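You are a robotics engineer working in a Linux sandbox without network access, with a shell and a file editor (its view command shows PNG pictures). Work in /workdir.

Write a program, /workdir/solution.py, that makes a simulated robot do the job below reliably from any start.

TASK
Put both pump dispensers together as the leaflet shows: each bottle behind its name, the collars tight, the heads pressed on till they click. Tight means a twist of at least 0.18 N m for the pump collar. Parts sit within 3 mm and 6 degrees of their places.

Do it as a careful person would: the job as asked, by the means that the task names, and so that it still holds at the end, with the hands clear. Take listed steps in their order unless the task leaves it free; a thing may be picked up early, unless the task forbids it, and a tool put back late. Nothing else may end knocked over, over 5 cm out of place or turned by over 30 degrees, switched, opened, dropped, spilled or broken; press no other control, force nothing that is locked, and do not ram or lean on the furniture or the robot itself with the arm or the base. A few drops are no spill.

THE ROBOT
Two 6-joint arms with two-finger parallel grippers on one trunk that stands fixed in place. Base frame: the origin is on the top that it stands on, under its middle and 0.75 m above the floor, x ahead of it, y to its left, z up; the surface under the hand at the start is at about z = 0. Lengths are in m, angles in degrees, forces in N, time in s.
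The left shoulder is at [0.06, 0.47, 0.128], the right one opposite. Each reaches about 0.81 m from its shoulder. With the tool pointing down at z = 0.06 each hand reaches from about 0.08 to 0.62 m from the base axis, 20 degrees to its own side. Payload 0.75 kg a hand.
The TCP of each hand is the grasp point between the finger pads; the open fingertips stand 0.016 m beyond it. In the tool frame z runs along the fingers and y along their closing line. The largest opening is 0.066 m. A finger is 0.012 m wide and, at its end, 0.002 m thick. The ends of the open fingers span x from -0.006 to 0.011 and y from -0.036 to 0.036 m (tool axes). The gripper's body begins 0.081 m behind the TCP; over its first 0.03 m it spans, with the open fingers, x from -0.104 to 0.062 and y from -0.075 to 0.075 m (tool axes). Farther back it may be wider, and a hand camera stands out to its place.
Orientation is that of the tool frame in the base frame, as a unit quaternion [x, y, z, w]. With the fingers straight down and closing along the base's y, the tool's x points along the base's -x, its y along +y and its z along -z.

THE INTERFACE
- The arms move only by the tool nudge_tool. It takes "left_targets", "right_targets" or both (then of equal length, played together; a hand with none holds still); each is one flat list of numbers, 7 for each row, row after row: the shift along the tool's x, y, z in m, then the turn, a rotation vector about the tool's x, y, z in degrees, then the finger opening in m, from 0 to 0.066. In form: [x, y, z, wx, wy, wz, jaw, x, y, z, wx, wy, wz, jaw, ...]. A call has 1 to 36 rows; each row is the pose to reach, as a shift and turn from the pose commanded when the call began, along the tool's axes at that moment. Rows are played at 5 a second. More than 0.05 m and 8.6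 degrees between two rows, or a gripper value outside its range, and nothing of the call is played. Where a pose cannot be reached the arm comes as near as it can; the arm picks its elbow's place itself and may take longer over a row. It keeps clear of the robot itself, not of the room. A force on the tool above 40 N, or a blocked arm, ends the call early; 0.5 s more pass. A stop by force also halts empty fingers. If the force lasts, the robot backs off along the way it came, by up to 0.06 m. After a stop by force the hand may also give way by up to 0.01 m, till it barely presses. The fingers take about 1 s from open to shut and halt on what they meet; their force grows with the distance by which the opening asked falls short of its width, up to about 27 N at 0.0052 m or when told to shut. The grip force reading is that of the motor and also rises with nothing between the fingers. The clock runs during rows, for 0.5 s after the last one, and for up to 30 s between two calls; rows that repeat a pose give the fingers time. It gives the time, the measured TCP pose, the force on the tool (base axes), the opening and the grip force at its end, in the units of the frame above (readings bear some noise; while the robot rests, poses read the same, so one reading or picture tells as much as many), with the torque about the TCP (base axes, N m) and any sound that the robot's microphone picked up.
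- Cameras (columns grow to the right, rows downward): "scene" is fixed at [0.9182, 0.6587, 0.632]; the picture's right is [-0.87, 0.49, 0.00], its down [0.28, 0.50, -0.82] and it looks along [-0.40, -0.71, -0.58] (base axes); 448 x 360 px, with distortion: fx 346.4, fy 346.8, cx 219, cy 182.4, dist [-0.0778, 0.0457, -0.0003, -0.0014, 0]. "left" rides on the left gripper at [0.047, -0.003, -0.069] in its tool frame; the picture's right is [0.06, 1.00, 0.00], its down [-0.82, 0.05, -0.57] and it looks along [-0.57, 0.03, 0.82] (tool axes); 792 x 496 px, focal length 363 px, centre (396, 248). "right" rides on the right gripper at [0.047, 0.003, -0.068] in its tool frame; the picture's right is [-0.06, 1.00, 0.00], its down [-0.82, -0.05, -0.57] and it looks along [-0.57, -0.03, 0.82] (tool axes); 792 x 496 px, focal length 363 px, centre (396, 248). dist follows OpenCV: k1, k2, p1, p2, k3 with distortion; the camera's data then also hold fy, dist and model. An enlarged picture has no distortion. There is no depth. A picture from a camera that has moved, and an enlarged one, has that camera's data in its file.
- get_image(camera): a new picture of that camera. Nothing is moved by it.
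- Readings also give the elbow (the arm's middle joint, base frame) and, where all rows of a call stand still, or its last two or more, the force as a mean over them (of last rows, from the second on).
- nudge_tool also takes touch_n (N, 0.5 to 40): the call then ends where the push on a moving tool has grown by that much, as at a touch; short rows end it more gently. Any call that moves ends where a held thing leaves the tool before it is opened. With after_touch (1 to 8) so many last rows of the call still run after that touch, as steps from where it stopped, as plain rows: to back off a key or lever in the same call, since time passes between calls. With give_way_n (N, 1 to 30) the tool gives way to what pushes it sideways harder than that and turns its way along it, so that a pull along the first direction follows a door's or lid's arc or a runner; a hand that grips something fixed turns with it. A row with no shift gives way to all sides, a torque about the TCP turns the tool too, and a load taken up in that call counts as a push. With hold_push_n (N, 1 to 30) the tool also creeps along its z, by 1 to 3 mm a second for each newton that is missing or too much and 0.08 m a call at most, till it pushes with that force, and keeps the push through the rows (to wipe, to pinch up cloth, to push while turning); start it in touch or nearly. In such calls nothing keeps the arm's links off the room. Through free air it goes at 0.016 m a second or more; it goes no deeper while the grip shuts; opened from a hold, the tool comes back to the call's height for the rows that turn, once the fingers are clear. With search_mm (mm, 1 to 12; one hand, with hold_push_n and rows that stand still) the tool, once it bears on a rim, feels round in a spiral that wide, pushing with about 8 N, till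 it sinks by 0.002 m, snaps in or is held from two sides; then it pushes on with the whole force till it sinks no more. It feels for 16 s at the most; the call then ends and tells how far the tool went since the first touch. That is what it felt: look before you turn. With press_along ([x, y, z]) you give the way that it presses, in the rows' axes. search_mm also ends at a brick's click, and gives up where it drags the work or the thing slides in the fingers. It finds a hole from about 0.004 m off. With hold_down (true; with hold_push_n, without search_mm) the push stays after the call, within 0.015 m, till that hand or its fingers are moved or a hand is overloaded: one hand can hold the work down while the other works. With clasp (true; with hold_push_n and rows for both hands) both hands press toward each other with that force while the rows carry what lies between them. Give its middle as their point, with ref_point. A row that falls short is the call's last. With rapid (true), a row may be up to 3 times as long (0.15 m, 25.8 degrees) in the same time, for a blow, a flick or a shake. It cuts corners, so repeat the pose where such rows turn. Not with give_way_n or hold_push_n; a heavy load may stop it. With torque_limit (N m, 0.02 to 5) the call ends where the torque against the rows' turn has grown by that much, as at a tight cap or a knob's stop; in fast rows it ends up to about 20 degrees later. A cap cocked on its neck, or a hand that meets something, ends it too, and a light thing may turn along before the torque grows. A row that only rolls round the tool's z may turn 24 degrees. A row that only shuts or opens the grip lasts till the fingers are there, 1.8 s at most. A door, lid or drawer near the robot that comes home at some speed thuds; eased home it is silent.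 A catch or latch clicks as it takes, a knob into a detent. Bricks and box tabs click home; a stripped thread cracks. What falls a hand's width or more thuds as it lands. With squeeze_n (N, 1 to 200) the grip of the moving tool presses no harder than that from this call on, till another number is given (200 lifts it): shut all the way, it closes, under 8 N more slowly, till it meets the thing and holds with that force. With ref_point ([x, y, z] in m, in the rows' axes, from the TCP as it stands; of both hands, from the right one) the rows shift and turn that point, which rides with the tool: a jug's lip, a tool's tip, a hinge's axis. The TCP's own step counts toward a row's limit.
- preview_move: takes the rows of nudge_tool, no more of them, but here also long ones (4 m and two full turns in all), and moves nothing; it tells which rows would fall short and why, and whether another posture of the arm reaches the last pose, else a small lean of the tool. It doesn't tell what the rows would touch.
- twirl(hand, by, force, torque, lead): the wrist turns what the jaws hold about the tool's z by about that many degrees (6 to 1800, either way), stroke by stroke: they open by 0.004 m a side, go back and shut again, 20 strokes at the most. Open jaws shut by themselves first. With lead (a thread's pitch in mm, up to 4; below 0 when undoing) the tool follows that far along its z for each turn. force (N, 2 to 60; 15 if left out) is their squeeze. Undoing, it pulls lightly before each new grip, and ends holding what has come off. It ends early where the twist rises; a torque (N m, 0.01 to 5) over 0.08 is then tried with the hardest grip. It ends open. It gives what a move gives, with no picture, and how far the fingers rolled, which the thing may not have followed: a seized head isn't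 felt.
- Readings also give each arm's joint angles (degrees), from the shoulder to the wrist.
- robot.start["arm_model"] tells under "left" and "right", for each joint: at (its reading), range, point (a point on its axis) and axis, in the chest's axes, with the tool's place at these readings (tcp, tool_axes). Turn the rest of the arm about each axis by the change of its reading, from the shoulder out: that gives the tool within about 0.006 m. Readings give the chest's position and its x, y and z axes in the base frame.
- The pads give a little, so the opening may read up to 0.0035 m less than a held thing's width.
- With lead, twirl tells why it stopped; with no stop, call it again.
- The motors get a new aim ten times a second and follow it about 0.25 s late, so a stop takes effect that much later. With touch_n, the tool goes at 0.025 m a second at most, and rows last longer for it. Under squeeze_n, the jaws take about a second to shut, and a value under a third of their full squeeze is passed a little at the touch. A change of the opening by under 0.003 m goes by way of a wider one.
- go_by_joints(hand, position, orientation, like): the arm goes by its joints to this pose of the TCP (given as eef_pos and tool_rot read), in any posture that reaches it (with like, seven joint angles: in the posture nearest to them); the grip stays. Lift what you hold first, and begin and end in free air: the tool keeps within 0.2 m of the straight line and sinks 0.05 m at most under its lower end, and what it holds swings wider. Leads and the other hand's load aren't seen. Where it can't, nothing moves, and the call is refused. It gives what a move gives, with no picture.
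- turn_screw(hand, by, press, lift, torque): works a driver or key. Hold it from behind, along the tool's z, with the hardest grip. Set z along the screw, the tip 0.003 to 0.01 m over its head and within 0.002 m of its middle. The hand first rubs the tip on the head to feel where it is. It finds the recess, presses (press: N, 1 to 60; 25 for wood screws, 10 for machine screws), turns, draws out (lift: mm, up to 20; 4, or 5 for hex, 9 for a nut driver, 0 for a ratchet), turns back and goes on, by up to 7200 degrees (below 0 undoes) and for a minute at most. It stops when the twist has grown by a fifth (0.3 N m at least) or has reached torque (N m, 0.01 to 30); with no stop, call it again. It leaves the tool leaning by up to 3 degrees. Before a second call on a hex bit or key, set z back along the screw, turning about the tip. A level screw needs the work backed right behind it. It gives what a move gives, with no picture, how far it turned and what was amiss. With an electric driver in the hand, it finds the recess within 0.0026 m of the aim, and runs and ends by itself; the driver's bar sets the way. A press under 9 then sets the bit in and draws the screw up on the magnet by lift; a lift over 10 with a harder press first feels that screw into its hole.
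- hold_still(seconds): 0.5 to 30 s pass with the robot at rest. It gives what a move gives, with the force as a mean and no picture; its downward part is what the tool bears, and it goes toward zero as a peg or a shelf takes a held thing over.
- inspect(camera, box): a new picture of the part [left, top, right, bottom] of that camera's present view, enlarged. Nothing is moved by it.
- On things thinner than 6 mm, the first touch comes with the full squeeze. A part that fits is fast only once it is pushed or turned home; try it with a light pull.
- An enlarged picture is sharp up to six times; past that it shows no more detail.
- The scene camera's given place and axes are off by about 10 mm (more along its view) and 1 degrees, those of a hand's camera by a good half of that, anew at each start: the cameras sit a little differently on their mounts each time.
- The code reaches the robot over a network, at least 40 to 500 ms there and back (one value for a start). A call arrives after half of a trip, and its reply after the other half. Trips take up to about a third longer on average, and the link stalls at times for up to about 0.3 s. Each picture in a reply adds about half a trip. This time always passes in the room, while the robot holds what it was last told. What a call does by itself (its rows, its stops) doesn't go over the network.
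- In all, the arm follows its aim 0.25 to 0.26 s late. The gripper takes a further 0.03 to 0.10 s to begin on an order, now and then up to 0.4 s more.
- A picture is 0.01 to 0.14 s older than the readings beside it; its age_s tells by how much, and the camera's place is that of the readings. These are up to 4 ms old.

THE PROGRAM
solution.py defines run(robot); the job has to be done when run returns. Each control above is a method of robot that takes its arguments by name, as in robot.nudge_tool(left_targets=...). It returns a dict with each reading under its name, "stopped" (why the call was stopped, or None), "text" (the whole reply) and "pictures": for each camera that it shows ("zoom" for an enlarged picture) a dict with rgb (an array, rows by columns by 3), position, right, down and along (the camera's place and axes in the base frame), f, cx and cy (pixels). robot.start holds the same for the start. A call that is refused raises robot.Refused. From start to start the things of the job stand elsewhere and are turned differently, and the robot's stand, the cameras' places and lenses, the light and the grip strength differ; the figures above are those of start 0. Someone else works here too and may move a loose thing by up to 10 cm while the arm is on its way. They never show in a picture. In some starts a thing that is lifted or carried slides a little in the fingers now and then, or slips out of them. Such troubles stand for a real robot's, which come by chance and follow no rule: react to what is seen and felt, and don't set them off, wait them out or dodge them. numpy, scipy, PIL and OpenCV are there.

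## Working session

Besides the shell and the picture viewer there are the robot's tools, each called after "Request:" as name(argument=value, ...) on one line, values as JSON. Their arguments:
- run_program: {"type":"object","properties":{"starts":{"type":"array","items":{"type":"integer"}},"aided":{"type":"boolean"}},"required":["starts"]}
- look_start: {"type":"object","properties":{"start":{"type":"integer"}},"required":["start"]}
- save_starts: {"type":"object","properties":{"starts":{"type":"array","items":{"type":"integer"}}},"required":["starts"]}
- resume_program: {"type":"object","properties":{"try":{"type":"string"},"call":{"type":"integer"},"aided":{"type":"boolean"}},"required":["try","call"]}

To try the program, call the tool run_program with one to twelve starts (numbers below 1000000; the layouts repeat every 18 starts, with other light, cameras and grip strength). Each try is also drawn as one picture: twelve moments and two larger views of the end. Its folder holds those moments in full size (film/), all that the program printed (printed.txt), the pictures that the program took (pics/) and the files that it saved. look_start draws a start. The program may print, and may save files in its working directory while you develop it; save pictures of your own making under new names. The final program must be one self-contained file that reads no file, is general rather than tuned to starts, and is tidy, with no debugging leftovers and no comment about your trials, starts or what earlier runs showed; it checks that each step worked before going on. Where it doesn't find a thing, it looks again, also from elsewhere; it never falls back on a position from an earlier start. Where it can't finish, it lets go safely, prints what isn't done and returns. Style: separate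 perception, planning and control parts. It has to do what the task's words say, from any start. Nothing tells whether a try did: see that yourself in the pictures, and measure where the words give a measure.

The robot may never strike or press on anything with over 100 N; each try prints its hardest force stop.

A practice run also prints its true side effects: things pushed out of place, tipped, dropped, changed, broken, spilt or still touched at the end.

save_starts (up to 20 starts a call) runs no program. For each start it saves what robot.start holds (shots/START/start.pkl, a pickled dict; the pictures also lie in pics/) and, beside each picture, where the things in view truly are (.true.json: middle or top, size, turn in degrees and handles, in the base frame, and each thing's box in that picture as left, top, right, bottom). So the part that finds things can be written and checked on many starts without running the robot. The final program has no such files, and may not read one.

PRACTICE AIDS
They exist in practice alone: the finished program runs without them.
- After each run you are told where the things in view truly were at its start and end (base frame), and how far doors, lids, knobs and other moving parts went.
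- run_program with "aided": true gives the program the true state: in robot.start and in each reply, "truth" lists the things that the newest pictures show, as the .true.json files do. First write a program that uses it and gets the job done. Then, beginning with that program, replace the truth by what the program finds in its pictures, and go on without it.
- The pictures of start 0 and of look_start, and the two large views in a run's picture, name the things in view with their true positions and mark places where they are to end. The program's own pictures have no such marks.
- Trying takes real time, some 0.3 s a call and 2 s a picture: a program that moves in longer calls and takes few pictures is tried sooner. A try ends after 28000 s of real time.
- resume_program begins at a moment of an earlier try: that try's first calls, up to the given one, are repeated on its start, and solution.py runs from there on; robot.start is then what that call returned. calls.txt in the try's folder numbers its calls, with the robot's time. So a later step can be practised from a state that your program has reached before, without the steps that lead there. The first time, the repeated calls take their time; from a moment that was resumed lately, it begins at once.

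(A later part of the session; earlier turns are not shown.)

```bash
cd /workdir/dev; cat src/c_things.py src/f_perception.py
```

```text
# --------------------------------------------------------------------------
# The things of the kit. Each has its origin in the middle of its foot.
# --------------------------------------------------------------------------

SIDES = {"right": -1, "left": 1}
SIGNS = list(itertools.product((-1, 1), repeat=2))
TRAY_TOP, TRAY_LOW, TRAY_HIGH = 8.0, (-52.2, -51.9), (262.3, 152.1)
POCKET_Y, POCKET_IN, POCKET_LIP, POCKET_OUT, POCKET_FLOOR, POCKET_TOP = 45.8, 25.5, 27.6, 32.7, 12.0, 38.0


def rectangle(x0, x1, y0, y1, z, out=1.0, up=1.0, trim=0.0):
    """The four level edges of a rectangle, as Lines and Rods take them."""
    y0, y1 = sorted((y0, y1))
    return ([((x0 + trim, y, z), (x1 - trim, y, z), (0, way * out, up)) for y, way in ((y0, -1), (y1, 1))]
            + [((x, y0 + trim, z), (x, y1 - trim, z), (way * out, 0, up)) for x, way in ((x0, -1), (x1, 1))])


def column(radius, low, high, at=(0, 0, 0)):
    """Points on the side of an upright cylinder."""
    angles = np.linspace(0, 2 * np.pi, max(6, int(radius)), endpoint=False)
    return np.array([(radius * np.cos(a), radius * np.sin(a), z)
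                     for a in angles for z in np.linspace(low, high, 2 + int((high - low) / 12))]) + at


@dataclass(eq=False)
class Kind:
    name: str
    shape: Shape
    bulk: np.ndarray    # points on its surface, to keep the hand clear of it
    home: tuple         # where its foot is on the tray: ahead of the bottle, inward, up
    width: float        # across the place where it is gripped
    grip: float         # height of that place
    seat: float         # height of its foot over the bottle's foot when it is in place
    entry: float        # height over its seat at which it enters its narrow fit
    release: float      # height over its seat down to which the hand brings it
    period: float = 0   # the turn after which it fits again; 0 if it is round
    lift: float = 20    # how far it has to rise to be clear of its stand

    @property
    def height(self):
        return self.bulk[:, 2].max()

    def turns(self, angle, step):
        """The turns about its axis at which to look for it; a coil is tried all round."""
        return range(0, 360, 30) if self is SPRING else grid((min(angle, self.period / 2), step))[:, 0]


BOTTLE_LABEL = Shape([Print([((25.25, -18, z), (25.25, 18, z), (1, 0, 0)) for z in (43.5, 65.5)]
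                            + [((25.25, y, 43.5), (25.25, y, 65.5), (1, 0, 0)) for y in (-18, 18)])], 1.7)
BOTTLE_BODY = [
    Rods([((17.9 * a, 17.9 * b, 4), (17.9 * a, 17.9 * b, 72), (a, b, 0)) for a, b in SIGNS], 6.8),
    Rods(rectangle(-22, 22, -22, 22, 76.2, up=0.6, trim=4), 3),
    Block((-25, -18, 0), (25, 18, 76)), Block((-18, -25, 0), (18, 25, 76)), Block((-22, -22, 0), (22, 22, 78)),
    *(Placed(BOTTLE_LABEL, Pose(R=about_z(angle))) for angle in (0, 90, 180, 270))]
FALLEN_BOTTLE = Shape([Lathe([(0, 88), (16.5, 88), (16.5, 104, 0.7), (0, 104)]), *BOTTLE_BODY,
                       Rods(rectangle(-22, 22, -22, 22, 2.9, up=-1, trim=4), 3)], 2.5)
BOTTLE = Kind(
    "bottle", Shape([Lathe([(14.35, 88), (16.5, 88), (16.5, 104, 0.7), (14.35, 104, 0.7)]), *BOTTLE_BODY], 1.7),
    np.vstack([column(30, 0, 80), column(16.5, 88, 104)]),
    home=(0, 0, 0), width=33, grip=97, seat=0, entry=26, release=0.5, period=90)
SEAL = Kind(
    "seal",
    Shape([Lathe([(10.85, 0), (11.5, 0), (12.65, 0.45, 0), (12.65, 5.65), (16.1, 5.65, 0.8), (16.1, 10, 0.8),
                  (11.8, 10, 0), (10.85, 8.9, 0)])], 1.5),
    column(16.1, 0, 10), home=(-10, 100, 0), width=32, grip=9.3, seat=98.3, entry=6, release=0.5)
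BARREL = Kind(
    "barrel",
    Shape([Lathe([(7.95, 60), (10.5, 60), (10.5, 97.9), (16.1, 97.9, 0.7), (16.1, 107, 0.7), (9.9, 107, 0),
                  (7.95, 104.9, 0)])], 1.5),
    np.vstack([column(4, 0, 50), column(10.5, 50, 90), column(16.1, 98, 107)]),
    home=(85, 0, 0), width=32, grip=104, seat=10.4, entry=52, release=0.5, lift=85)
BALL = Kind(
    "ball", Shape([Sphere(5.9, (0, 0, 5.9))], 0.8),
    column(5.9, 0, 11.8), home=(60, 100, 13), width=12, grip=5.6, seat=67, entry=50.5, release=51.5)
SPRING = Kind(
    "spring", Shape([Coil(6.62, 0.78, [(0.25, 0.82), (0.547, 0.82), (5.95, 24.26), (6.25, 24.26)])], 1.2),
    column(7.4, 0, 25), home=(135, 100, 0), width=15, grip=19, seat=79.5, entry=38, release=26.5)
PISTON = Kind(
    "piston",
    Shape([Lathe([(0, 0), (7.66, 0, 0), (7.66, 10.36, 0), (5.35, 10.36), (5.35, 35.4, 0), (3.93, 35.4),
                  (3.93, 42.36, 0), (2.5, 44, 0), (0, 44)])], 1.0),
    np.vstack([column(7.7, 0, 10), column(5.4, 20, 44)]),
    home=(155, 0, 0), width=10.7, grip=29, seat=105, entry=12.5, release=1)
COLLAR = Kind(
    "collar", Shape([Lathe([(6.6, 0), (20.3, 0, 0.6), (20.3, 28, 0.6), (6.6, 28, 0)])], 1.5),
    column(20.4, 0, 28), home=(216.8, 100, 0), width=41, grip=19, seat=93, entry=32, release=9)
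HEAD = Kind(
    "head",
    Shape([Lathe([(0, 0), (12.17, 0, 0.4), (12.17, 19.8, 0), (10.42, 22, 0), (0, 22)]),
           Rods([((12, 3.23 * a, 16 + 1.9 * b), (42.9, 3.23 * a, 16 + 1.9 * b), (0, a, b)) for a, b in SIGNS]
                + [((42.9, -3, 16 + 1.9 * b), (42.9, 3, 16 + 1.9 * b), (1, 0, b)) for b in (-1, 1)], 1),
           Block((0, -3.8, 13.5), (43.5, 3.8, 18.5))], 1.2),
    np.vstack([column(12.2, 0, 22)] + [column(4.2, 13, 19, (x, 0, 0)) for x in (20, 30, 40)]),
    home=(213, 0, 0), width=24.4, grip=14, seat=140, entry=9, release=5, period=360)
HEAD_MIDDLE, HEAD_SAG = Pose((15, 0, 11)), 0.6
KINDS = (BOTTLE, SEAL, BARREL, BALL, SPRING, PISTON, COLLAR, HEAD)
HIDDEN = (BALL, SPRING)
GUIDES = {SEAL: BOTTLE, BARREL: SEAL, BALL: BARREL, SPRING: BARREL, PISTON: BARREL, COLLAR: BARREL, HEAD: COLLAR}
STANDS = {BARREL: (11.05, 15.2, 74), BALL: (2, 5.55, 13.9), PISTON: (8.55, 12.3, 8.2)}


def has_fallen(kind, pose):
    return kind is BOTTLE and pose.lean > 5


def home_on_tray(kind, inward):
    return Pose(np.multiply(kind.home, (1, inward, 1)))


def tray_shape(inward):
    """The bare tray, whose origin is on its top, under the bottle."""
    solids = [Rods(rectangle(TRAY_LOW[0], TRAY_HIGH[0], TRAY_LOW[1] * inward, TRAY_HIGH[1] * inward, -2.85), 2.85)]
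    for kind, (bore, radius, height) in STANDS.items():
        solids.append(Lathe([(bore, 0), (radius, 0), (radius, height, 0.4), (bore, height, 0.4)],
                            home_on_tray(kind, inward).p * (1, 1, 0)))
    return Shape(solids, 3.0)


def stand_bulk(kind, inward):
    _, radius, height = STANDS[kind]
    return column(radius, 0, height, home_on_tray(kind, inward).p * (1, 1, 0))


def holder_shape():
    """The holder, with its pockets along y and its labels toward x."""
    inner, lip, out = POCKET_IN, POCKET_LIP, POCKET_OUT
    solids = [Rods(rectangle(-37.4, 37.4, -84.9, 84.9, 7.9), 5.1), Block((-41, -88.5, 0), (41, 88.5, 7))]
    for y in (-POCKET_Y, POCKET_Y):
        solids.append(Lines(rectangle(-out, out, y - out, y + out, POCKET_TOP)
                            + rectangle(-inner, inner, y - inner, y + inner, POCKET_TOP - 2, -1, 0.3, 1)
                            + rectangle(-lip, lip, y - lip, y + lip, POCKET_TOP, -0.3, 1, 3)
                            + [((a * out, y + b * out, 13), (a * out, y + b * out, 36), (a, b, 0)) for a, b in SIGNS]))
        for way in (-1, 1):
            solids += [Block((way * (inner + 1), y - out, 0), (way * out, y + out, POCKET_TOP - 1)),
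                       Block((-out, y + way * (inner + 1), 0), (out, y + way * out, POCKET_TOP - 1))]
    return Shape(solids, 4.0)


HOLDER = holder_shape()
HOLDER_BULK = np.vstack([grid((32, 8), (32, 8), (0, 1)) + (0, y, POCKET_TOP) for y in (-POCKET_Y, POCKET_Y)]
                        + [grid((40, 20), (90, 15), (0, 1)) + UP * POCKET_FLOOR])
NAME_PLATE = grid((0, 1), (22, 2), (5, 1)) + (POCKET_OUT, 0, 24.5)


class Assembly:
    """The holder with what each hand has put into it so far, in the holder's frame."""

    def __init__(self):
        self.pockets = {side: Pose((0, way * POCKET_Y, POCKET_FLOOR)) for side, way in SIDES.items()}
        self.fitted = {side: [] for side in SIDES}

    def assign(self, facing, crossed):
        """Notes which way the names face, and whether the right hand's name is the second of them."""
        for side, way in SIDES.items():
            pocket = Pose((0, (-way if crossed else way) * POCKET_Y, POCKET_FLOOR))
            self.pockets[side] = Pose(R=about_z(facing)) @ pocket

    def seat(self, side, kind):
        return self.pockets[side].raised(kind.seat)

    def top(self, side):
        """How high a dispenser has grown, over its pocket's floor."""
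        return max([POCKET_TOP - POCKET_FLOOR] + [kind.seat + kind.height for kind in self.fitted[side]])

    def parts(self):
        return [(side, kind) for side, kinds in self.fitted.items() for kind in kinds if kind not in HIDDEN]

    def shape(self, without=None):
        return Shape([HOLDER] + [Placed(kind.shape, self.seat(side, kind))
                                 for side, kind in self.parts() if (side, kind) != without], 3.0)

    def bulk(self):
        return np.vstack([HOLDER_BULK] + [self.seat(side, kind) @ kind.bulk for side, kind in self.parts()])


def finger_edges(gap):
    """The sharp edges of both fingers, in the tool's frame."""
    y = gap / 2 - 0.1
    lines = np.array([((8.51, y + 2.91, 13.87), (15.71, y + 18.75, -22.13), (1, 1, 0)),
                      ((8.11, y, 15.87), (-1.73, y, 15.98), (0, -1, 1)),
                      ((-1.73, y, 15.98), (-23.87, y + 6.24, -44.02), (-1, -1, 0))])
    return Shape([Lines(np.vstack([lines, lines * (1, -1, 1)]))], 1.5)


def finger_corners(gap, way):
    corners = np.array([(8.2, 2, 16), (8.2, 0, 16), (-1.7, 0, 16), (-1.7, 2, 16), (19.2, 26.2, -39), (19.2, 6, -39),
                        (-32.8, 8.8, -69), (-32.8, 40, -69), (10, 47, -60)])
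    return (corners + (0, gap / 2, 0)) * (1, way, 1)


# --------------------------------------------------------------------------
# Perception: the hand cameras, and finding things with them
# --------------------------------------------------------------------------

ARM_ERRORS = np.array([1.5, 1.2, 1.5, 3, 3, 2.5, 1, 1, 1, 0.4, 0.4, 0.4, 2])


def eye_of(picture):
    axes = np.array([picture["right"], picture["down"], picture["along"]], float).T
    return Pose(1000 * np.asarray(picture["position"]), Rotation.from_matrix(axes).as_matrix())


def likely_poses(view, shape, poses, shifts, step, keep):
    """The most promising of all these poses at all these shifts."""
    scores = np.array([scan(view, shape, pose, shifts, 1.1 * step) for pose in poses])
    best = best_apart(shifts, scores.max(0), keep, 2.1 * step)
    return [poses[scores[:, i].argmax()].shifted(shifts[i]) for i in best]


def locate(view, shape, guess, span, sigmas, turns=(0,), step=None, keep=3):
    """The best match within `span` mm of a guess, at any of some turns about the vertical."""
    step = step or max(1.0, span / 14)
    shifts = grid((span, step), (span, step), (min(sigmas[2], 3 * step), 3 * step))
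    reaches = np.geomspace(np.clip(1.2 * step * view.scale_at(guess.p), 3, 9), 1.5, 6)
    starts = likely_poses(view, shape, [guess.turned(angle) for angle in turns], shifts, step, keep)
    return best_of([refine([(view, shape)], start, stiffness(sigmas), start.raised(guess.p[2] - start.p[2]), reaches)
                    for start in starts])


def locate_fallen_bottle(view, around, span):
    """The best match of a bottle that may lean or lie in any way, within `span` mm of a place."""
    shifts, starts = grid((span, 5), (span, 5), (0, 1)), []
    for tip, spin in itertools.product(grid((96, 12), (96, 12), (0, 1)), BOTTLE.turns(180, 18)):
        if np.linalg.norm(tip) < 102:
            axes = turn(tip) @ about_z(spin)
            place = (around - axes[:, 2] * BOTTLE.height / 2) * (1, 1, 0)
            pose = Pose(place, axes).raised(TRAY_TOP / 2 - (BOTTLE.bulk @ axes[2]).min())
            scores = scan(view, FALLEN_BOTTLE, pose, shifts, 5)
            starts.append((scores.max(), pose.shifted(shifts[scores.argmax()])))
    prior, reaches = stiffness((9, 9, 5, 8, 8, 8)), np.geomspace(9, 1.5, 8)
    return best_of([refine([(view, FALLEN_BOTTLE)], start, prior, reaches=reaches)
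                    for _, start in sorted(starts, key=lambda start: -start[0])[:50]])


def tint(view, points):
    """The shares of red, green and blue where these points show."""
    colour = sample(view.smooth, view.project(points)[None])[0].mean(0) + 1
    return colour / colour.sum()


def scene_view(robot, point, span):
    """An enlarged picture of the surroundings of a point, by the scene camera."""
    whole = View(robot.start["pictures"]["scene"], eye_of(robot.start["pictures"]["scene"]))
    middle, half = whole.project(point), span * whole.scale_at(point)
    box = np.clip([middle - half, middle + half], 0, whole.size - 1)
    picture = robot.inspect(camera="scene", box=np.int32(box).ravel().tolist())["pictures"]["zoom"]
    return View(picture, eye_of(picture))


def name_contrast(view, holder):
    """The holder's turn that faces the camera, and the tint on its first pocket there less that on its second."""
    facing = 0 if (holder.inverse() @ view.eye.p)[0] > 0 else 180
    match = locate(view, HOLDER, holder, 48, (20, 20, 12, 2, 2, 3), (-3, 0, 3), step=2)
    first, second = (tint(view, match.pose.turned(facing) @ (NAME_PLATE + (0, y, 0))) for y in (-POCKET_Y, POCKET_Y))
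    return facing, (first - second) * (match.score > 0.45)


class HandCamera:
    """A hand's camera. It learns where it sits on the hand, and how far the arm's readings are off."""

    def __init__(self, robot, arm):
        self.robot, self.arm = robot, arm
        self.mount = self.told_mount = arm.pose.inverse() @ eye_of(robot.start["pictures"][arm.side])
        self.sightings = []

    def picture(self):
        picture = self.robot.get_image(camera=self.arm.side)["pictures"][self.arm.side]
        self.arm.joints = self.arm.nominal.joints(eye_of(picture) @ self.told_mount.inverse())
        return picture

    def view(self):
        view = View(self.picture(), self.arm.pose @ self.mount)
        for way in (-1, 1):
            view.mask(self.arm.pose @ np.delete(finger_corners(self.arm.gap, way), 5, 0), 3)
        return view

    def find_mount(self, shots):
        """Fits the camera's place to the fingers' edges, given (picture, gap) pairs; tells how well they match."""
        sights = [(View(picture, self.told_mount), finger_edges(gap)) for picture, gap in shots]
        shifts = grid((11, 1), (11, 1), (24, 2)) @ self.told_mount.R.T
        scores = sum(scan(view, shape, Pose(), shifts, 1.0, most=70) for view, shape in sights)
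        prior = stiffness([4, 4, 9, 0.5, 0.5, 0.5], self.told_mount.R)
        match = max((refine(sights, Pose(shifts[i]), prior, Pose(), reaches=(9, 6, 4, 3, 2, 2))
                     for i in best_apart(shifts, scores, 4, 2.5)), key=lambda match: match.score)
        self.mount = match.pose.inverse() @ self.told_mount
        return match.score

    def add_sighting(self, name, height, match):
        """Fits the arm's errors so that things seen from several places lie still and level; tells this one's pose."""
        spread = np.linalg.inv(match.info / 4 + 1e-4 * np.eye(6)) + np.diag(np.repeat([0.3, 0.07], 3) ** 2)
        self.sightings.append((name, height, self.arm.joints, self.arm.pose.inverse() @ match.pose,
                               np.linalg.cholesky(np.linalg.inv(spread)).T))
        level, places = {}, [self.arm.nominal.pose(sighting[2]).p for sighting in self.sightings]
        for key, z, joints, seen, _ in self.sightings:
            level[key] = (self.arm.model.pose(joints) @ seen).standing(z)

        def unpack(x):
            steps = [(dx, dy, 0, 0, 0, angle) for dx, dy, angle in x[len(ARM_ERRORS):].reshape(-1, 3)]
            return (Kinematics(self.arm.side, x[:len(ARM_ERRORS)]),
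                    {key: pose.stepped(step) for (key, pose), step in zip(level.items(), steps)})

        def misfit(x):
            model, poses = unpack(x)
            rows = [x[:len(ARM_ERRORS)] / ARM_ERRORS]
            for (key, _, joints, seen, trust), told in zip(self.sightings, places):
                tool = model.pose(joints)
                rows += [trust @ (tool @ seen).step_from(poses[key]), (tool.p - told) / 6]
            return np.concatenate(rows)

        first = np.concatenate([self.arm.model.errors, np.zeros(3 * len(level))])
        fit = least_squares(lambda change: misfit(first + change), 0 * first, loss="soft_l1", f_scale=2, ftol=1e-3)
        self.arm.model, poses = unpack(first + fit.x)
        return poses


class Bench:
    """What one hand has seen of the things, in its own arm's reckoning."""

    def __init__(self, camera, assembly):
        self.camera, self.arm, self.assembly = camera, camera.arm, assembly
        self.side, self.inward = self.arm.side, -SIDES[self.arm.side]
        self.tray = self.holder = self.names = None
        self.bottle_tints = []
        self.loose = {}             # the poses of the parts that wait for their turn
        self.lost = set()           # those of them that have got away unseen
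        self.load = None            # the kind of part that is in the fingers
        self.held = None            # its pose in the tool's frame
        self.offset = np.zeros(3)   # how far the next seat lies beside the pocket's axis

    def seat(self, kind):
        return (self.holder @ self.assembly.seat(self.side, kind)).upright().shifted(self.offset)

    def home(self, kind):
        return self.tray @ home_on_tray(kind, self.inward)

    def bulks(self, without=None):
        """Points on each of the things that stand about."""
        return ([self.tray @ stand_bulk(kind, self.inward) for kind in STANDS if kind is not without]
                + [pose @ kind.bulk for kind, pose in self.loose.items() if kind is not without]
                + ([self.holder @ self.assembly.bulk()] if self.holder and without is not HOLDER else []))

    def bulk(self, without=None):
        return np.vstack(self.bulks(without))

    def bulk_around(self):
        """Points on all but this hand's dispenser."""
        bulk = self.bulk()
        return bulk[level_length(bulk - self.seat(BOTTLE).p) > 47]

    def floor_at(self, point):
        place = (self.tray.inverse() @ point)[:2] * (1, self.inward)
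        return TRAY_TOP if np.all((place > TRAY_LOW) & (place < TRAY_HIGH)) else 0.0

    def see_tray(self, guess, span, turns):
        """Looks for the laden tray, and learns the arm's errors by it."""
        homes = {kind: home_on_tray(kind, self.inward) for kind in KINDS}
        laden = Shape([tray_shape(self.inward)]
                      + [Placed(kind.shape, home) for kind, home in homes.items() if kind is not SPRING], 3.5)
        view = self.camera.view()
        match = locate(view, laden, guess, span, (15, 15, 10, 3, 3, 4), turns, step=min(span / 9, 4))
        if match.score > 0.4:
            body = match.pose @ column(14, 30, 60)
            if view.shows(body).all():
                self.bottle_tints.append(tint(view, body))
            self.tray = self.camera.add_sighting("tray", TRAY_TOP, match)["tray"]
            self.loose = {kind: self.tray @ home for kind, home in homes.items()}
        return match.score > 0.4

    def search_holder(self):
        """The likeliest pose of the holder anywhere between the trays, or None."""
        view, shape = self.camera.view(), self.assembly.shape()
        yaw = self.holder.yaw if self.holder else 0
        turns, least = (range(-42, 43, 6), 0.4) if self.assembly.parts() else (range(-90, 90, 6), 0.5)
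        guesses = [Pose((x, y, 0), about_z(yaw)) for x in (410, 530, 650) for y in (-120, 0, 120)]
        match = best_of([locate(view, shape, guess, 60, (20, 20, 2, 1, 1, 6), turns, step=3, keep=1)
                         for guess in guesses])
        pose = Pose(match.pose.p * (1, 1, 0), about_z(yaw + wrap(match.pose.yaw - yaw, 180)))
        return pose if match.score > least else None

    def see_holder(self, view, span):
        """Follows the holder within `span` mm; tells the match, or None if too little of it shows."""
        shape, guess = self.assembly.shape(), self.holder.standing(0)
        if len(view.outline(shape, guess)[0]) < 100:
            return None
        turns, least = grid((span / 3, 3))[:, 0], 0.28 if self.assembly.parts() else 0.5
        sigmas = (span / 2, span / 2, 1.5, 0.5, 0.5, 2)
        match = locate(view, shape, guess, span, sigmas, turns, keep=3 if span > 5 else 1)
        if match.score < 1.2 * least:
            match = best_of([match, locate(view, shape, guess, max(span, 10), (10, 10, 5, 2, 2, 2), turns, keep=5)])
        if match.score < least:
            raise HolderMoved("the holder has moved")
        self.holder = match.pose
        return match

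    def level_by_holder(self):
        """Learns the arm's errors where the work is done, and looks for names on the holder's near side."""
        view = self.camera.view()
        match = self.see_holder(view, 30)
        self.names = name_contrast(view, self.holder)
        if match:
            poses = self.camera.add_sighting(len(self.camera.sightings), 0, match)
            self.holder = list(poses.values())[-1]

    def see_part(self, kind, span, angle):
        """Follows a loose part within `span` mm and an angle; tells whether it is there."""
        view = self.camera.view()
        view.covers = [Placed(tray_shape(self.inward), self.tray), Placed(self.assembly.shape(), self.holder)]
        view.covers += [Placed(other.shape, pose) for other, pose in self.loose.items() if other is not kind]
        turns = kind.turns(angle, 4)
        match = locate(view, kind.shape, self.loose[kind], span, (6, 6, 1.2, 1, 1, 8 if len(turns) > 1 else 2), turns)
        there = match.score > 0.35 and np.linalg.norm(match.pose.p - self.loose[kind].p) < 1.3 * span + 2
        if there:
            self.loose[kind] = match.pose
        return there

    def search_part(self, kind, around):
        """Looks for a part in the free room far around a place; tells whether it found it."""
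        view = self.camera.view()
        for points in self.bulks(kind):
            view.mask(points, 1)
        match = locate(view, kind.shape, around.standing(TRAY_TOP + kind.home[2]), 140, (9, 9, 5, 1, 1, 8),
                       kind.turns(180, 8), step=max(1.5, kind.width / 12), keep=8)
        free = level_length(self.bulk(kind) - match.pose.p).min() > kind.width / 2 - 4
        found = free and match.score > (0.5 if kind is BOTTLE else 0.35)
        if found:
            pose, middle = match.pose.upright(), UP * kind.height / 2
            at_home = level_length(pose.p - self.home(kind).p) < 8
            floor = self.floor_at(pose.p) + kind.home[2] * at_home
            self.loose[kind] = Pose(view.on_plane(view.project(pose @ middle), floor + middle[2]) - middle, pose.R)
        return found or kind is BOTTLE and self.search_fallen_bottle(around)

    def search_fallen_bottle(self, around):
        view = self.camera.view()
        for side, kind in self.assembly.parts():
            view.mask(self.holder @ self.assembly.seat(side, kind) @ kind.bulk, 1)
        match = locate_fallen_bottle(view, around.p, 160)
        if match.score > 0.45:
            self.loose[BOTTLE] = match.pose
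        return match.score > 0.45

    def note_grip(self, kind, pose):
        """The part is now in the middle between the fingers."""
        held = self.arm.pose.inverse() @ pose
        self.load, self.held = kind, held.shifted((0, -(held @ (UP * kind.grip))[1], 0))

    def note_release(self):
        """A part that is let go over its seat drops into it; only the head has to be pressed on first."""
        kind, pose, fitted = self.load, self.arm.pose @ self.held, self.assembly.fitted[self.side]
        if kind not in fitted + [HEAD] and level_length(pose.p - self.seat(kind).p) < 7:
            fitted.append(kind)
        if kind not in fitted:
            self.loose[kind] = pose
            if not self.holds():
                self.lost.add(kind)
        self.load = self.held = None

    def holds(self):
        return self.load is not None and 0.6 * self.load.width < self.arm.gap < self.load.width + 3

    def see_held(self):
        """Finds how the part now sits in the fingers; gives the view, with the part as a cover."""
        kind, view, tool = self.load, self.camera.view(), self.arm.pose
        if not self.holds():
            raise Trouble(f"the {kind.name} is not in the fingers")
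        guess, pinch = tool @ self.held, tool @ PINCH

        def drawn(start):
            prior = stiffness((1.2, 0.4, 1.2, 1, 3, 3), tool.R, pinch - start.p)
            return refine([(view, kind.shape)], start, prior, reaches=(7, 5, 3.5, 2.5, 2, 1.5))

        most_tip, most_slide = (0, 4) if kind is BALL else (24, 9)
        tipped = [(guess @ Pose(R=about_z(spin))).swung(tip * tool.R[:, 1], pinch)
                  for tip, spin in grid((most_tip, 6), (18 * bool(kind.period), 6))]
        slides = grid((most_slide, 1), (0, 1), (most_slide, 1)) @ tool.R.T
        slid = best_of([drawn(start) for start in likely_poses(view, kind.shape, tipped, slides, 1, 2)])
        match = best_of([drawn(guess @ Pose(R=about_z(spin))) for spin in kind.turns(0, 1)])
        match = slid if slid.score > 1.15 * match.score else match
        self.held = tool.inverse() @ match.pose @ Pose(R=about_z(0 if kind.period else guess.yaw - match.pose.yaw))
        return view.covered_by(Placed(kind.shape, match.pose))

    def see_seat(self, span):
        """Finds the held part, the holder, and the top of the part that the held one goes into or over."""
        view = self.see_held()
        self.see_holder(view, span)
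        if self.load in GUIDES:
            self.see_axis(view, GUIDES[self.load])
        if self.load is HEAD and self.rise(HEAD, self.arm.pose @ self.held) > HEAD.entry - 1:
            self.see_stem(view)

    def rest_of(self, kind):
        return Placed(self.assembly.shape(without=(self.side, kind)), self.holder)

    def see_axis(self, view, guide, most_rise=0.5):
        match, top = self.match_fitted(view, guide, (2, 2, most_rise, 1, 1, 1)), UP * guide.height
        if match.count > 40 and match.score > 0.39:
            self.offset = (match.pose @ top - self.holder @ self.assembly.seat(self.side, guide) @ top) * (1, 1, 0)

    def see_stem(self, view):
        """Moves the seat from the axis to the tip of the piston, which may lean."""
        seat, top = self.seat(PISTON), UP * PISTON.height
        match = refine([(view.covered_by(self.rest_of(PISTON)), PISTON.shape)], seat,
                       stiffness((0.4, 0.4, 0.4, 2, 2, 1), pivot=UP * 5), reaches=(8, 6, 4, 3, 2, 1.5))
        self.offset = self.offset + (match.pose @ top - seat @ top) * (1, 1, 0)

    def match_fitted(self, view, kind, sigmas):
        """Matches a part near its seat, as far as the rest of the assembly lets it show."""
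        view, seat = view.covered_by(self.rest_of(kind)), self.holder @ self.assembly.seat(self.side, kind)
        foot = self.holder @ self.assembly.seat(self.side, PISTON).p
        turns = grid(*[(9 * (kind in (PISTON, HEAD)), 3)] * 2, (10 * (kind is HEAD), 10))
        starts = likely_poses(view, kind.shape, [seat.swung(rotvec, foot) for rotvec in turns],
                              grid((sigmas[0], 1), (sigmas[1], 1), (sigmas[2], 1.5)), 1, 3)
        return best_of([refine([(view, kind.shape)], start, stiffness(sigmas, pivot=UP * kind.height),
                               reaches=(6, 4, 3, 2, 1.5)) for start in [seat.shifted(self.offset)] + starts])

    def see_fitted(self, kind, most_rise=9):
        """The pose of a part that has been let go on its seat, or None if it does not show there."""
        view, sigmas = self.camera.view(), (3, 3, most_rise, 2, 2, 2)
        match = self.match_fitted(view, kind, sigmas)
        if match.score < 0.35:
            self.see_holder(view, 20)
            match = self.match_fitted(view, kind, sigmas)
        if kind is HEAD:
            self.see_axis(view, COLLAR)
        return match.pose if match.score > 0.3 and self.rise(kind, match.pose) > -6 else None

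    def see_head(self):
        """How far the fitted head's middle is shifted, and the head turned, from where it belongs on the collar."""
        view = self.camera.view()
        self.see_holder(view, 20)
        self.see_axis(view, COLLAR)
        match, seat = self.match_fitted(view, HEAD, (3, 3, 3, 3, 3, 3)), self.seat(HEAD).raised(-HEAD_SAG)
        if match.score < 0.35:
            raise Trouble("the head does not show on its dispenser")
        hub = UP * HEAD.height / 2
        place = view.on_plane(view.project(match.pose @ hub), (seat @ hub)[2]) - match.pose.R @ hub
        return (Pose(place, match.pose.R) @ HEAD_MIDDLE).step_from(seat @ HEAD_MIDDLE)

    def rise(self, kind, pose):
        """How far a part stands over its seat."""
        return (self.holder.inverse() @ pose.p)[2] - POCKET_FLOOR - kind.seat
```

```bash
cd /workdir/dev; python3 - 034 131:9:10 134:1:10 134:3:10 < seq.py
```

```text
(no output)
```

View /tmp/a.png

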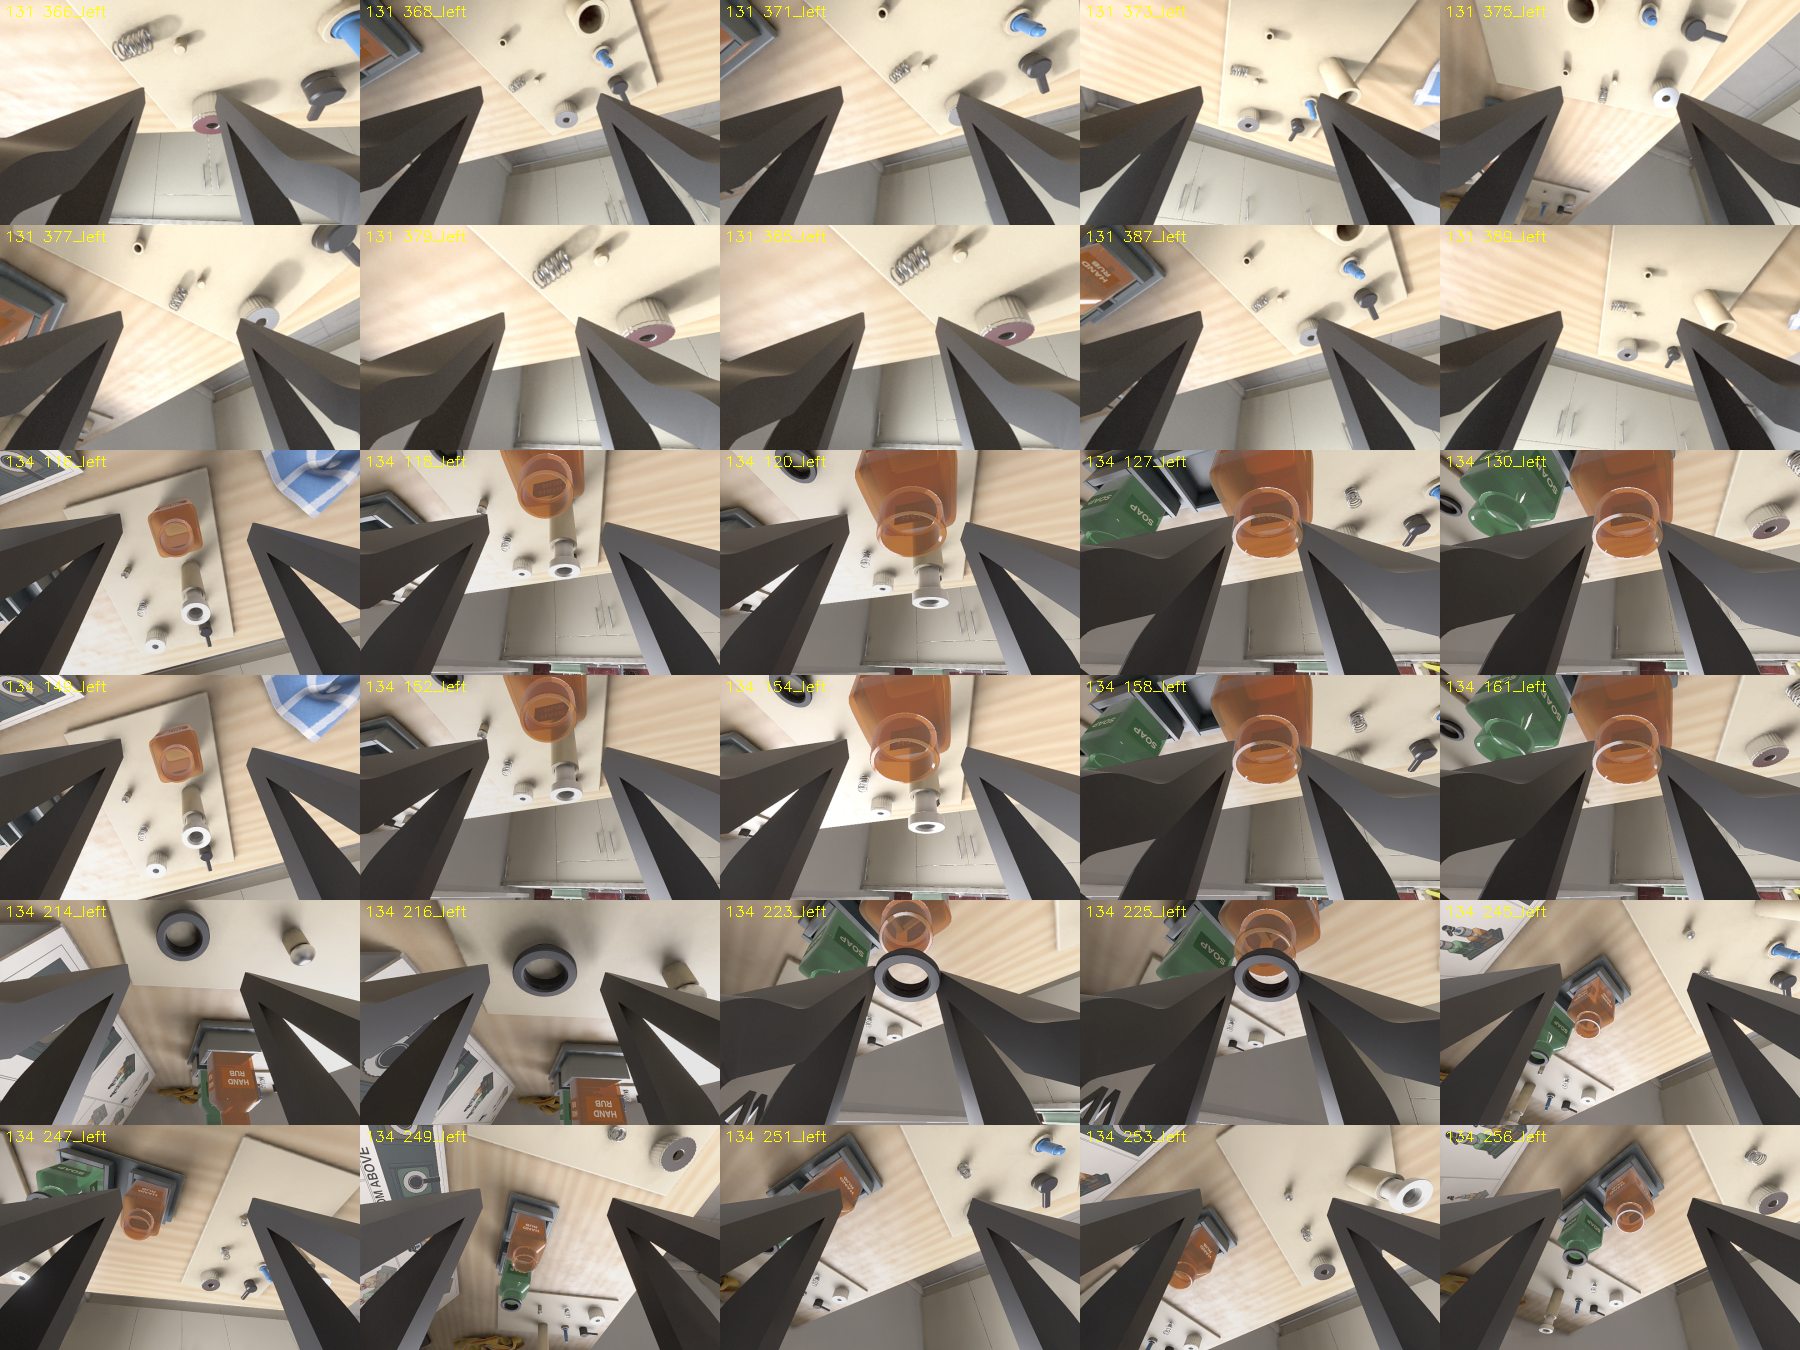

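```bash
cd /workdir/dev; cat lib.py; ls /tmp/*.py | head -40; sed -n 118,150p ../runs/034_start134/calls.txt | awk '{printf "%s %s %s | ",$1,$2,substr($4,1,3)}'; echo; sed -n 212,246p ../runs/034_start134/calls.txt | awk '{printf "%s %s %s | ",$1,$2,substr($4,1,3)}'; echo; ls ../runs/034_start134/pics/*left.png | xargs -n1 basename | head -28 | tr '\n' ' '
python3 - <<'EOF'
import glob,re,cv2,numpy as np
P=sorted((int(re.search(r'pics/(\d+)',p)[1]),p) for p in glob.glob('/workdir/runs/034_start131/pics/*left.png'))
P=[p for n,p in P if 0<n<367][3:]
ims=[]
for p in P:
    im=np.uint8(255*(cv2.resize(cv2.imread(p),(360,225),interpolation=cv2.INTER_AREA)/255)**1.0); cv2.putText(im,p.split('/')[-1][:-4],(4,16),0,0.5,(255,0,0),1); ims.append(im)
while len(ims)%5: ims.append(0*ims[0])
cv2.imwrite('/tmp/a.png',np.vstack([np.hstack(ims[i:i+5]) for i in range(0,len(ims),5)]))
EOF
```

```text
import os; os.environ['OMP_NUM_THREADS']=os.environ['OPENBLAS_NUM_THREADS']='1'
import sys,json; sys.path.insert(0,'/workdir/dev')
from util import *
exec(''.join(open(f).read() for f in sorted(glob.glob('/workdir/dev/src/*.py'))))
np.set_printoptions(precision=2,suppress=True,linewidth=200)
def P(p): return '(%.1f %.1f %.1f y%.1f l%.1f)'%(*p.p,p.yaw,p.lean)
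def draw(view,items,gamma=0.7,zoom=1,at=None,size=None):
    im=np.uint8(255*(view.rgb[...,::-1]/255)**gamma).copy(); o=np.zeros(2)
    if at is not None:
        o=view.project(at)-np.array(size)/2/zoom; im=cv2.warpAffine(im,np.array([[zoom,0,-o[0]*zoom],[0,zoom,-o[1]*zoom]]),size,flags=cv2.INTER_CUBIC)
    for shape,pose in items:
        _,px,n=view.outline(shape,pose)
        if len(px)==0: continue
        off,cl=view.edges_near(px,n,2)
        for (x,y),f,c in zip((px-o)*zoom,off,cl): cv2.circle(im,(int(x*16),int(y*16)),14,(0,255,0) if c>0.3 and abs(f)<1 else (0,0,255),-1,cv2.LINE_AA,4)
    return im
def label(im,t):
    for c,k in(((0,0,0),3),((0,255,255),1)): cv2.putText(im,t,(3,14),0,.45,c,k,cv2.LINE_AA)
    return im
from snap import *
class Still:
    """robot that only serves one recorded picture"""
    def __init__(s,p): s.p=p
    def get_image(s,camera): return {'pictures':{camera:dict(s.p,rgb=rgb(s.p))}}
def shots(pattern,want):
    """yields (run, n, hand, picture) for snapshots where want(tag,hand)"""
    for d in sorted(glob.glob(f'/workdir/runs/{pattern}*')):
        if not os.path.exists(d+'/snaps.pkl'): continue
        Q={p['n']:p for p in pics(d)}; d=d.split('/')[-1]
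        for n,tag,side,data in snaps(d):
            if tag=='park': continue
            h=load_job(data,globals(),Still(Q[n])).hands[side]
            if want(tag,h): yield d,n,h,Q[n]
def true(p,name,near):
    T=[t for t in p['truth'] or [] if name in t['name'] and 'board' not in t['name'] and np.hypot(*(np.array(t['centre'][:2])*1000-near[:2]))<40]
    return T[0] if T else None
class Png:
    """robot that serves one picture of a pure run"""
    def __init__(s,d,n):
        s.p=json.load(open(f'/workdir/runs/{d}/pics/{n}.json')); s.p['rgb']=cv2.imread(f'/workdir/runs/{d}/pics/{n}.png')[...,::-1]
    def get_image(s,camera): return {'pictures':{camera:s.p}}
/tmp/all.py
/tmp/b1.py
/tmp/b2.py
/tmp/b3.py
/tmp/b4.py
/tmp/b5.py
/tmp/b6.py
/tmp/e.py
/tmp/e1.py
/tmp/t.py
/tmp/t1.py
/tmp/t2.py
/tmp/zm.py
118 185.9 nud | 119 187.1 nud | 120 188.4 nud | 121 190.4 nud | 122 191.2 go_ | 123 193.6 nud | 124 193.7 get | 125 196.8 nud | 126 197.0 get | 127 198.9 nud | 128 199.0 get | 129 201.3 nud | 130 202.6 nud | 131 205.4 nud | 132 205.5 get | 133 208.3 nud | 134 208.4 get | 135 210.1 nud | 136 211.2 nud | 137 212.6 nud | 138 215.4 nud | 139 216.5 nud | 140 217.5 nud | 141 219.1 nud | 142 220.2 nud | 143 221.6 nud | 144 222.8 nud | 145 224.5 nud | 146 224.6 get | 147 228.2 nud | 148 229.0 go_ | 149 231.8 nud | 150 231.9 get | 
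212 328.4 get | 213 333.7 nud | 214 333.8 get | 215 337.5 nud | 216 337.7 get | 217 340.5 nud | 218 340.6 get | 219 343.6 nud | 220 343.7 get | 221 345.5 nud | 222 348.3 nud | 223 349.2 go_ | 224 351.9 nud | 225 352.0 get | 226 355.6 nud | 227 355.8 get | 228 361.0 nud | 229 361.1 get | 230 364.6 nud | 231 364.8 get | 232 367.3 nud | 233 367.4 get | 234 370.1 nud | 235 370.2 get | 236 371.8 nud | 237 374.6 nud | 238 375.5 go_ | 239 378.2 nud | 240 378.3 get | 241 382.1 nud | 242 382.3 get | 243 387.5 nud | 244 387.6 get | 245 391.1 nud | 246 391.2 get | 
000_left.png 027_left.png 029_left.png 031_left.png 034_left.png 036_left.png 039_left.png 041_left.png 072_left.png 116_left.png 118_left.png 120_left.png 127_left.png 130_left.png 149_left.png 152_left.png 154_left.png 158_left.png 161_left.png 174_left.png 214_left.png 216_left.png 223_left.png 225_left.png 245_left.png 247_left.png 249_left.png 251_left.png xargs: basename: terminated by signal 13
```

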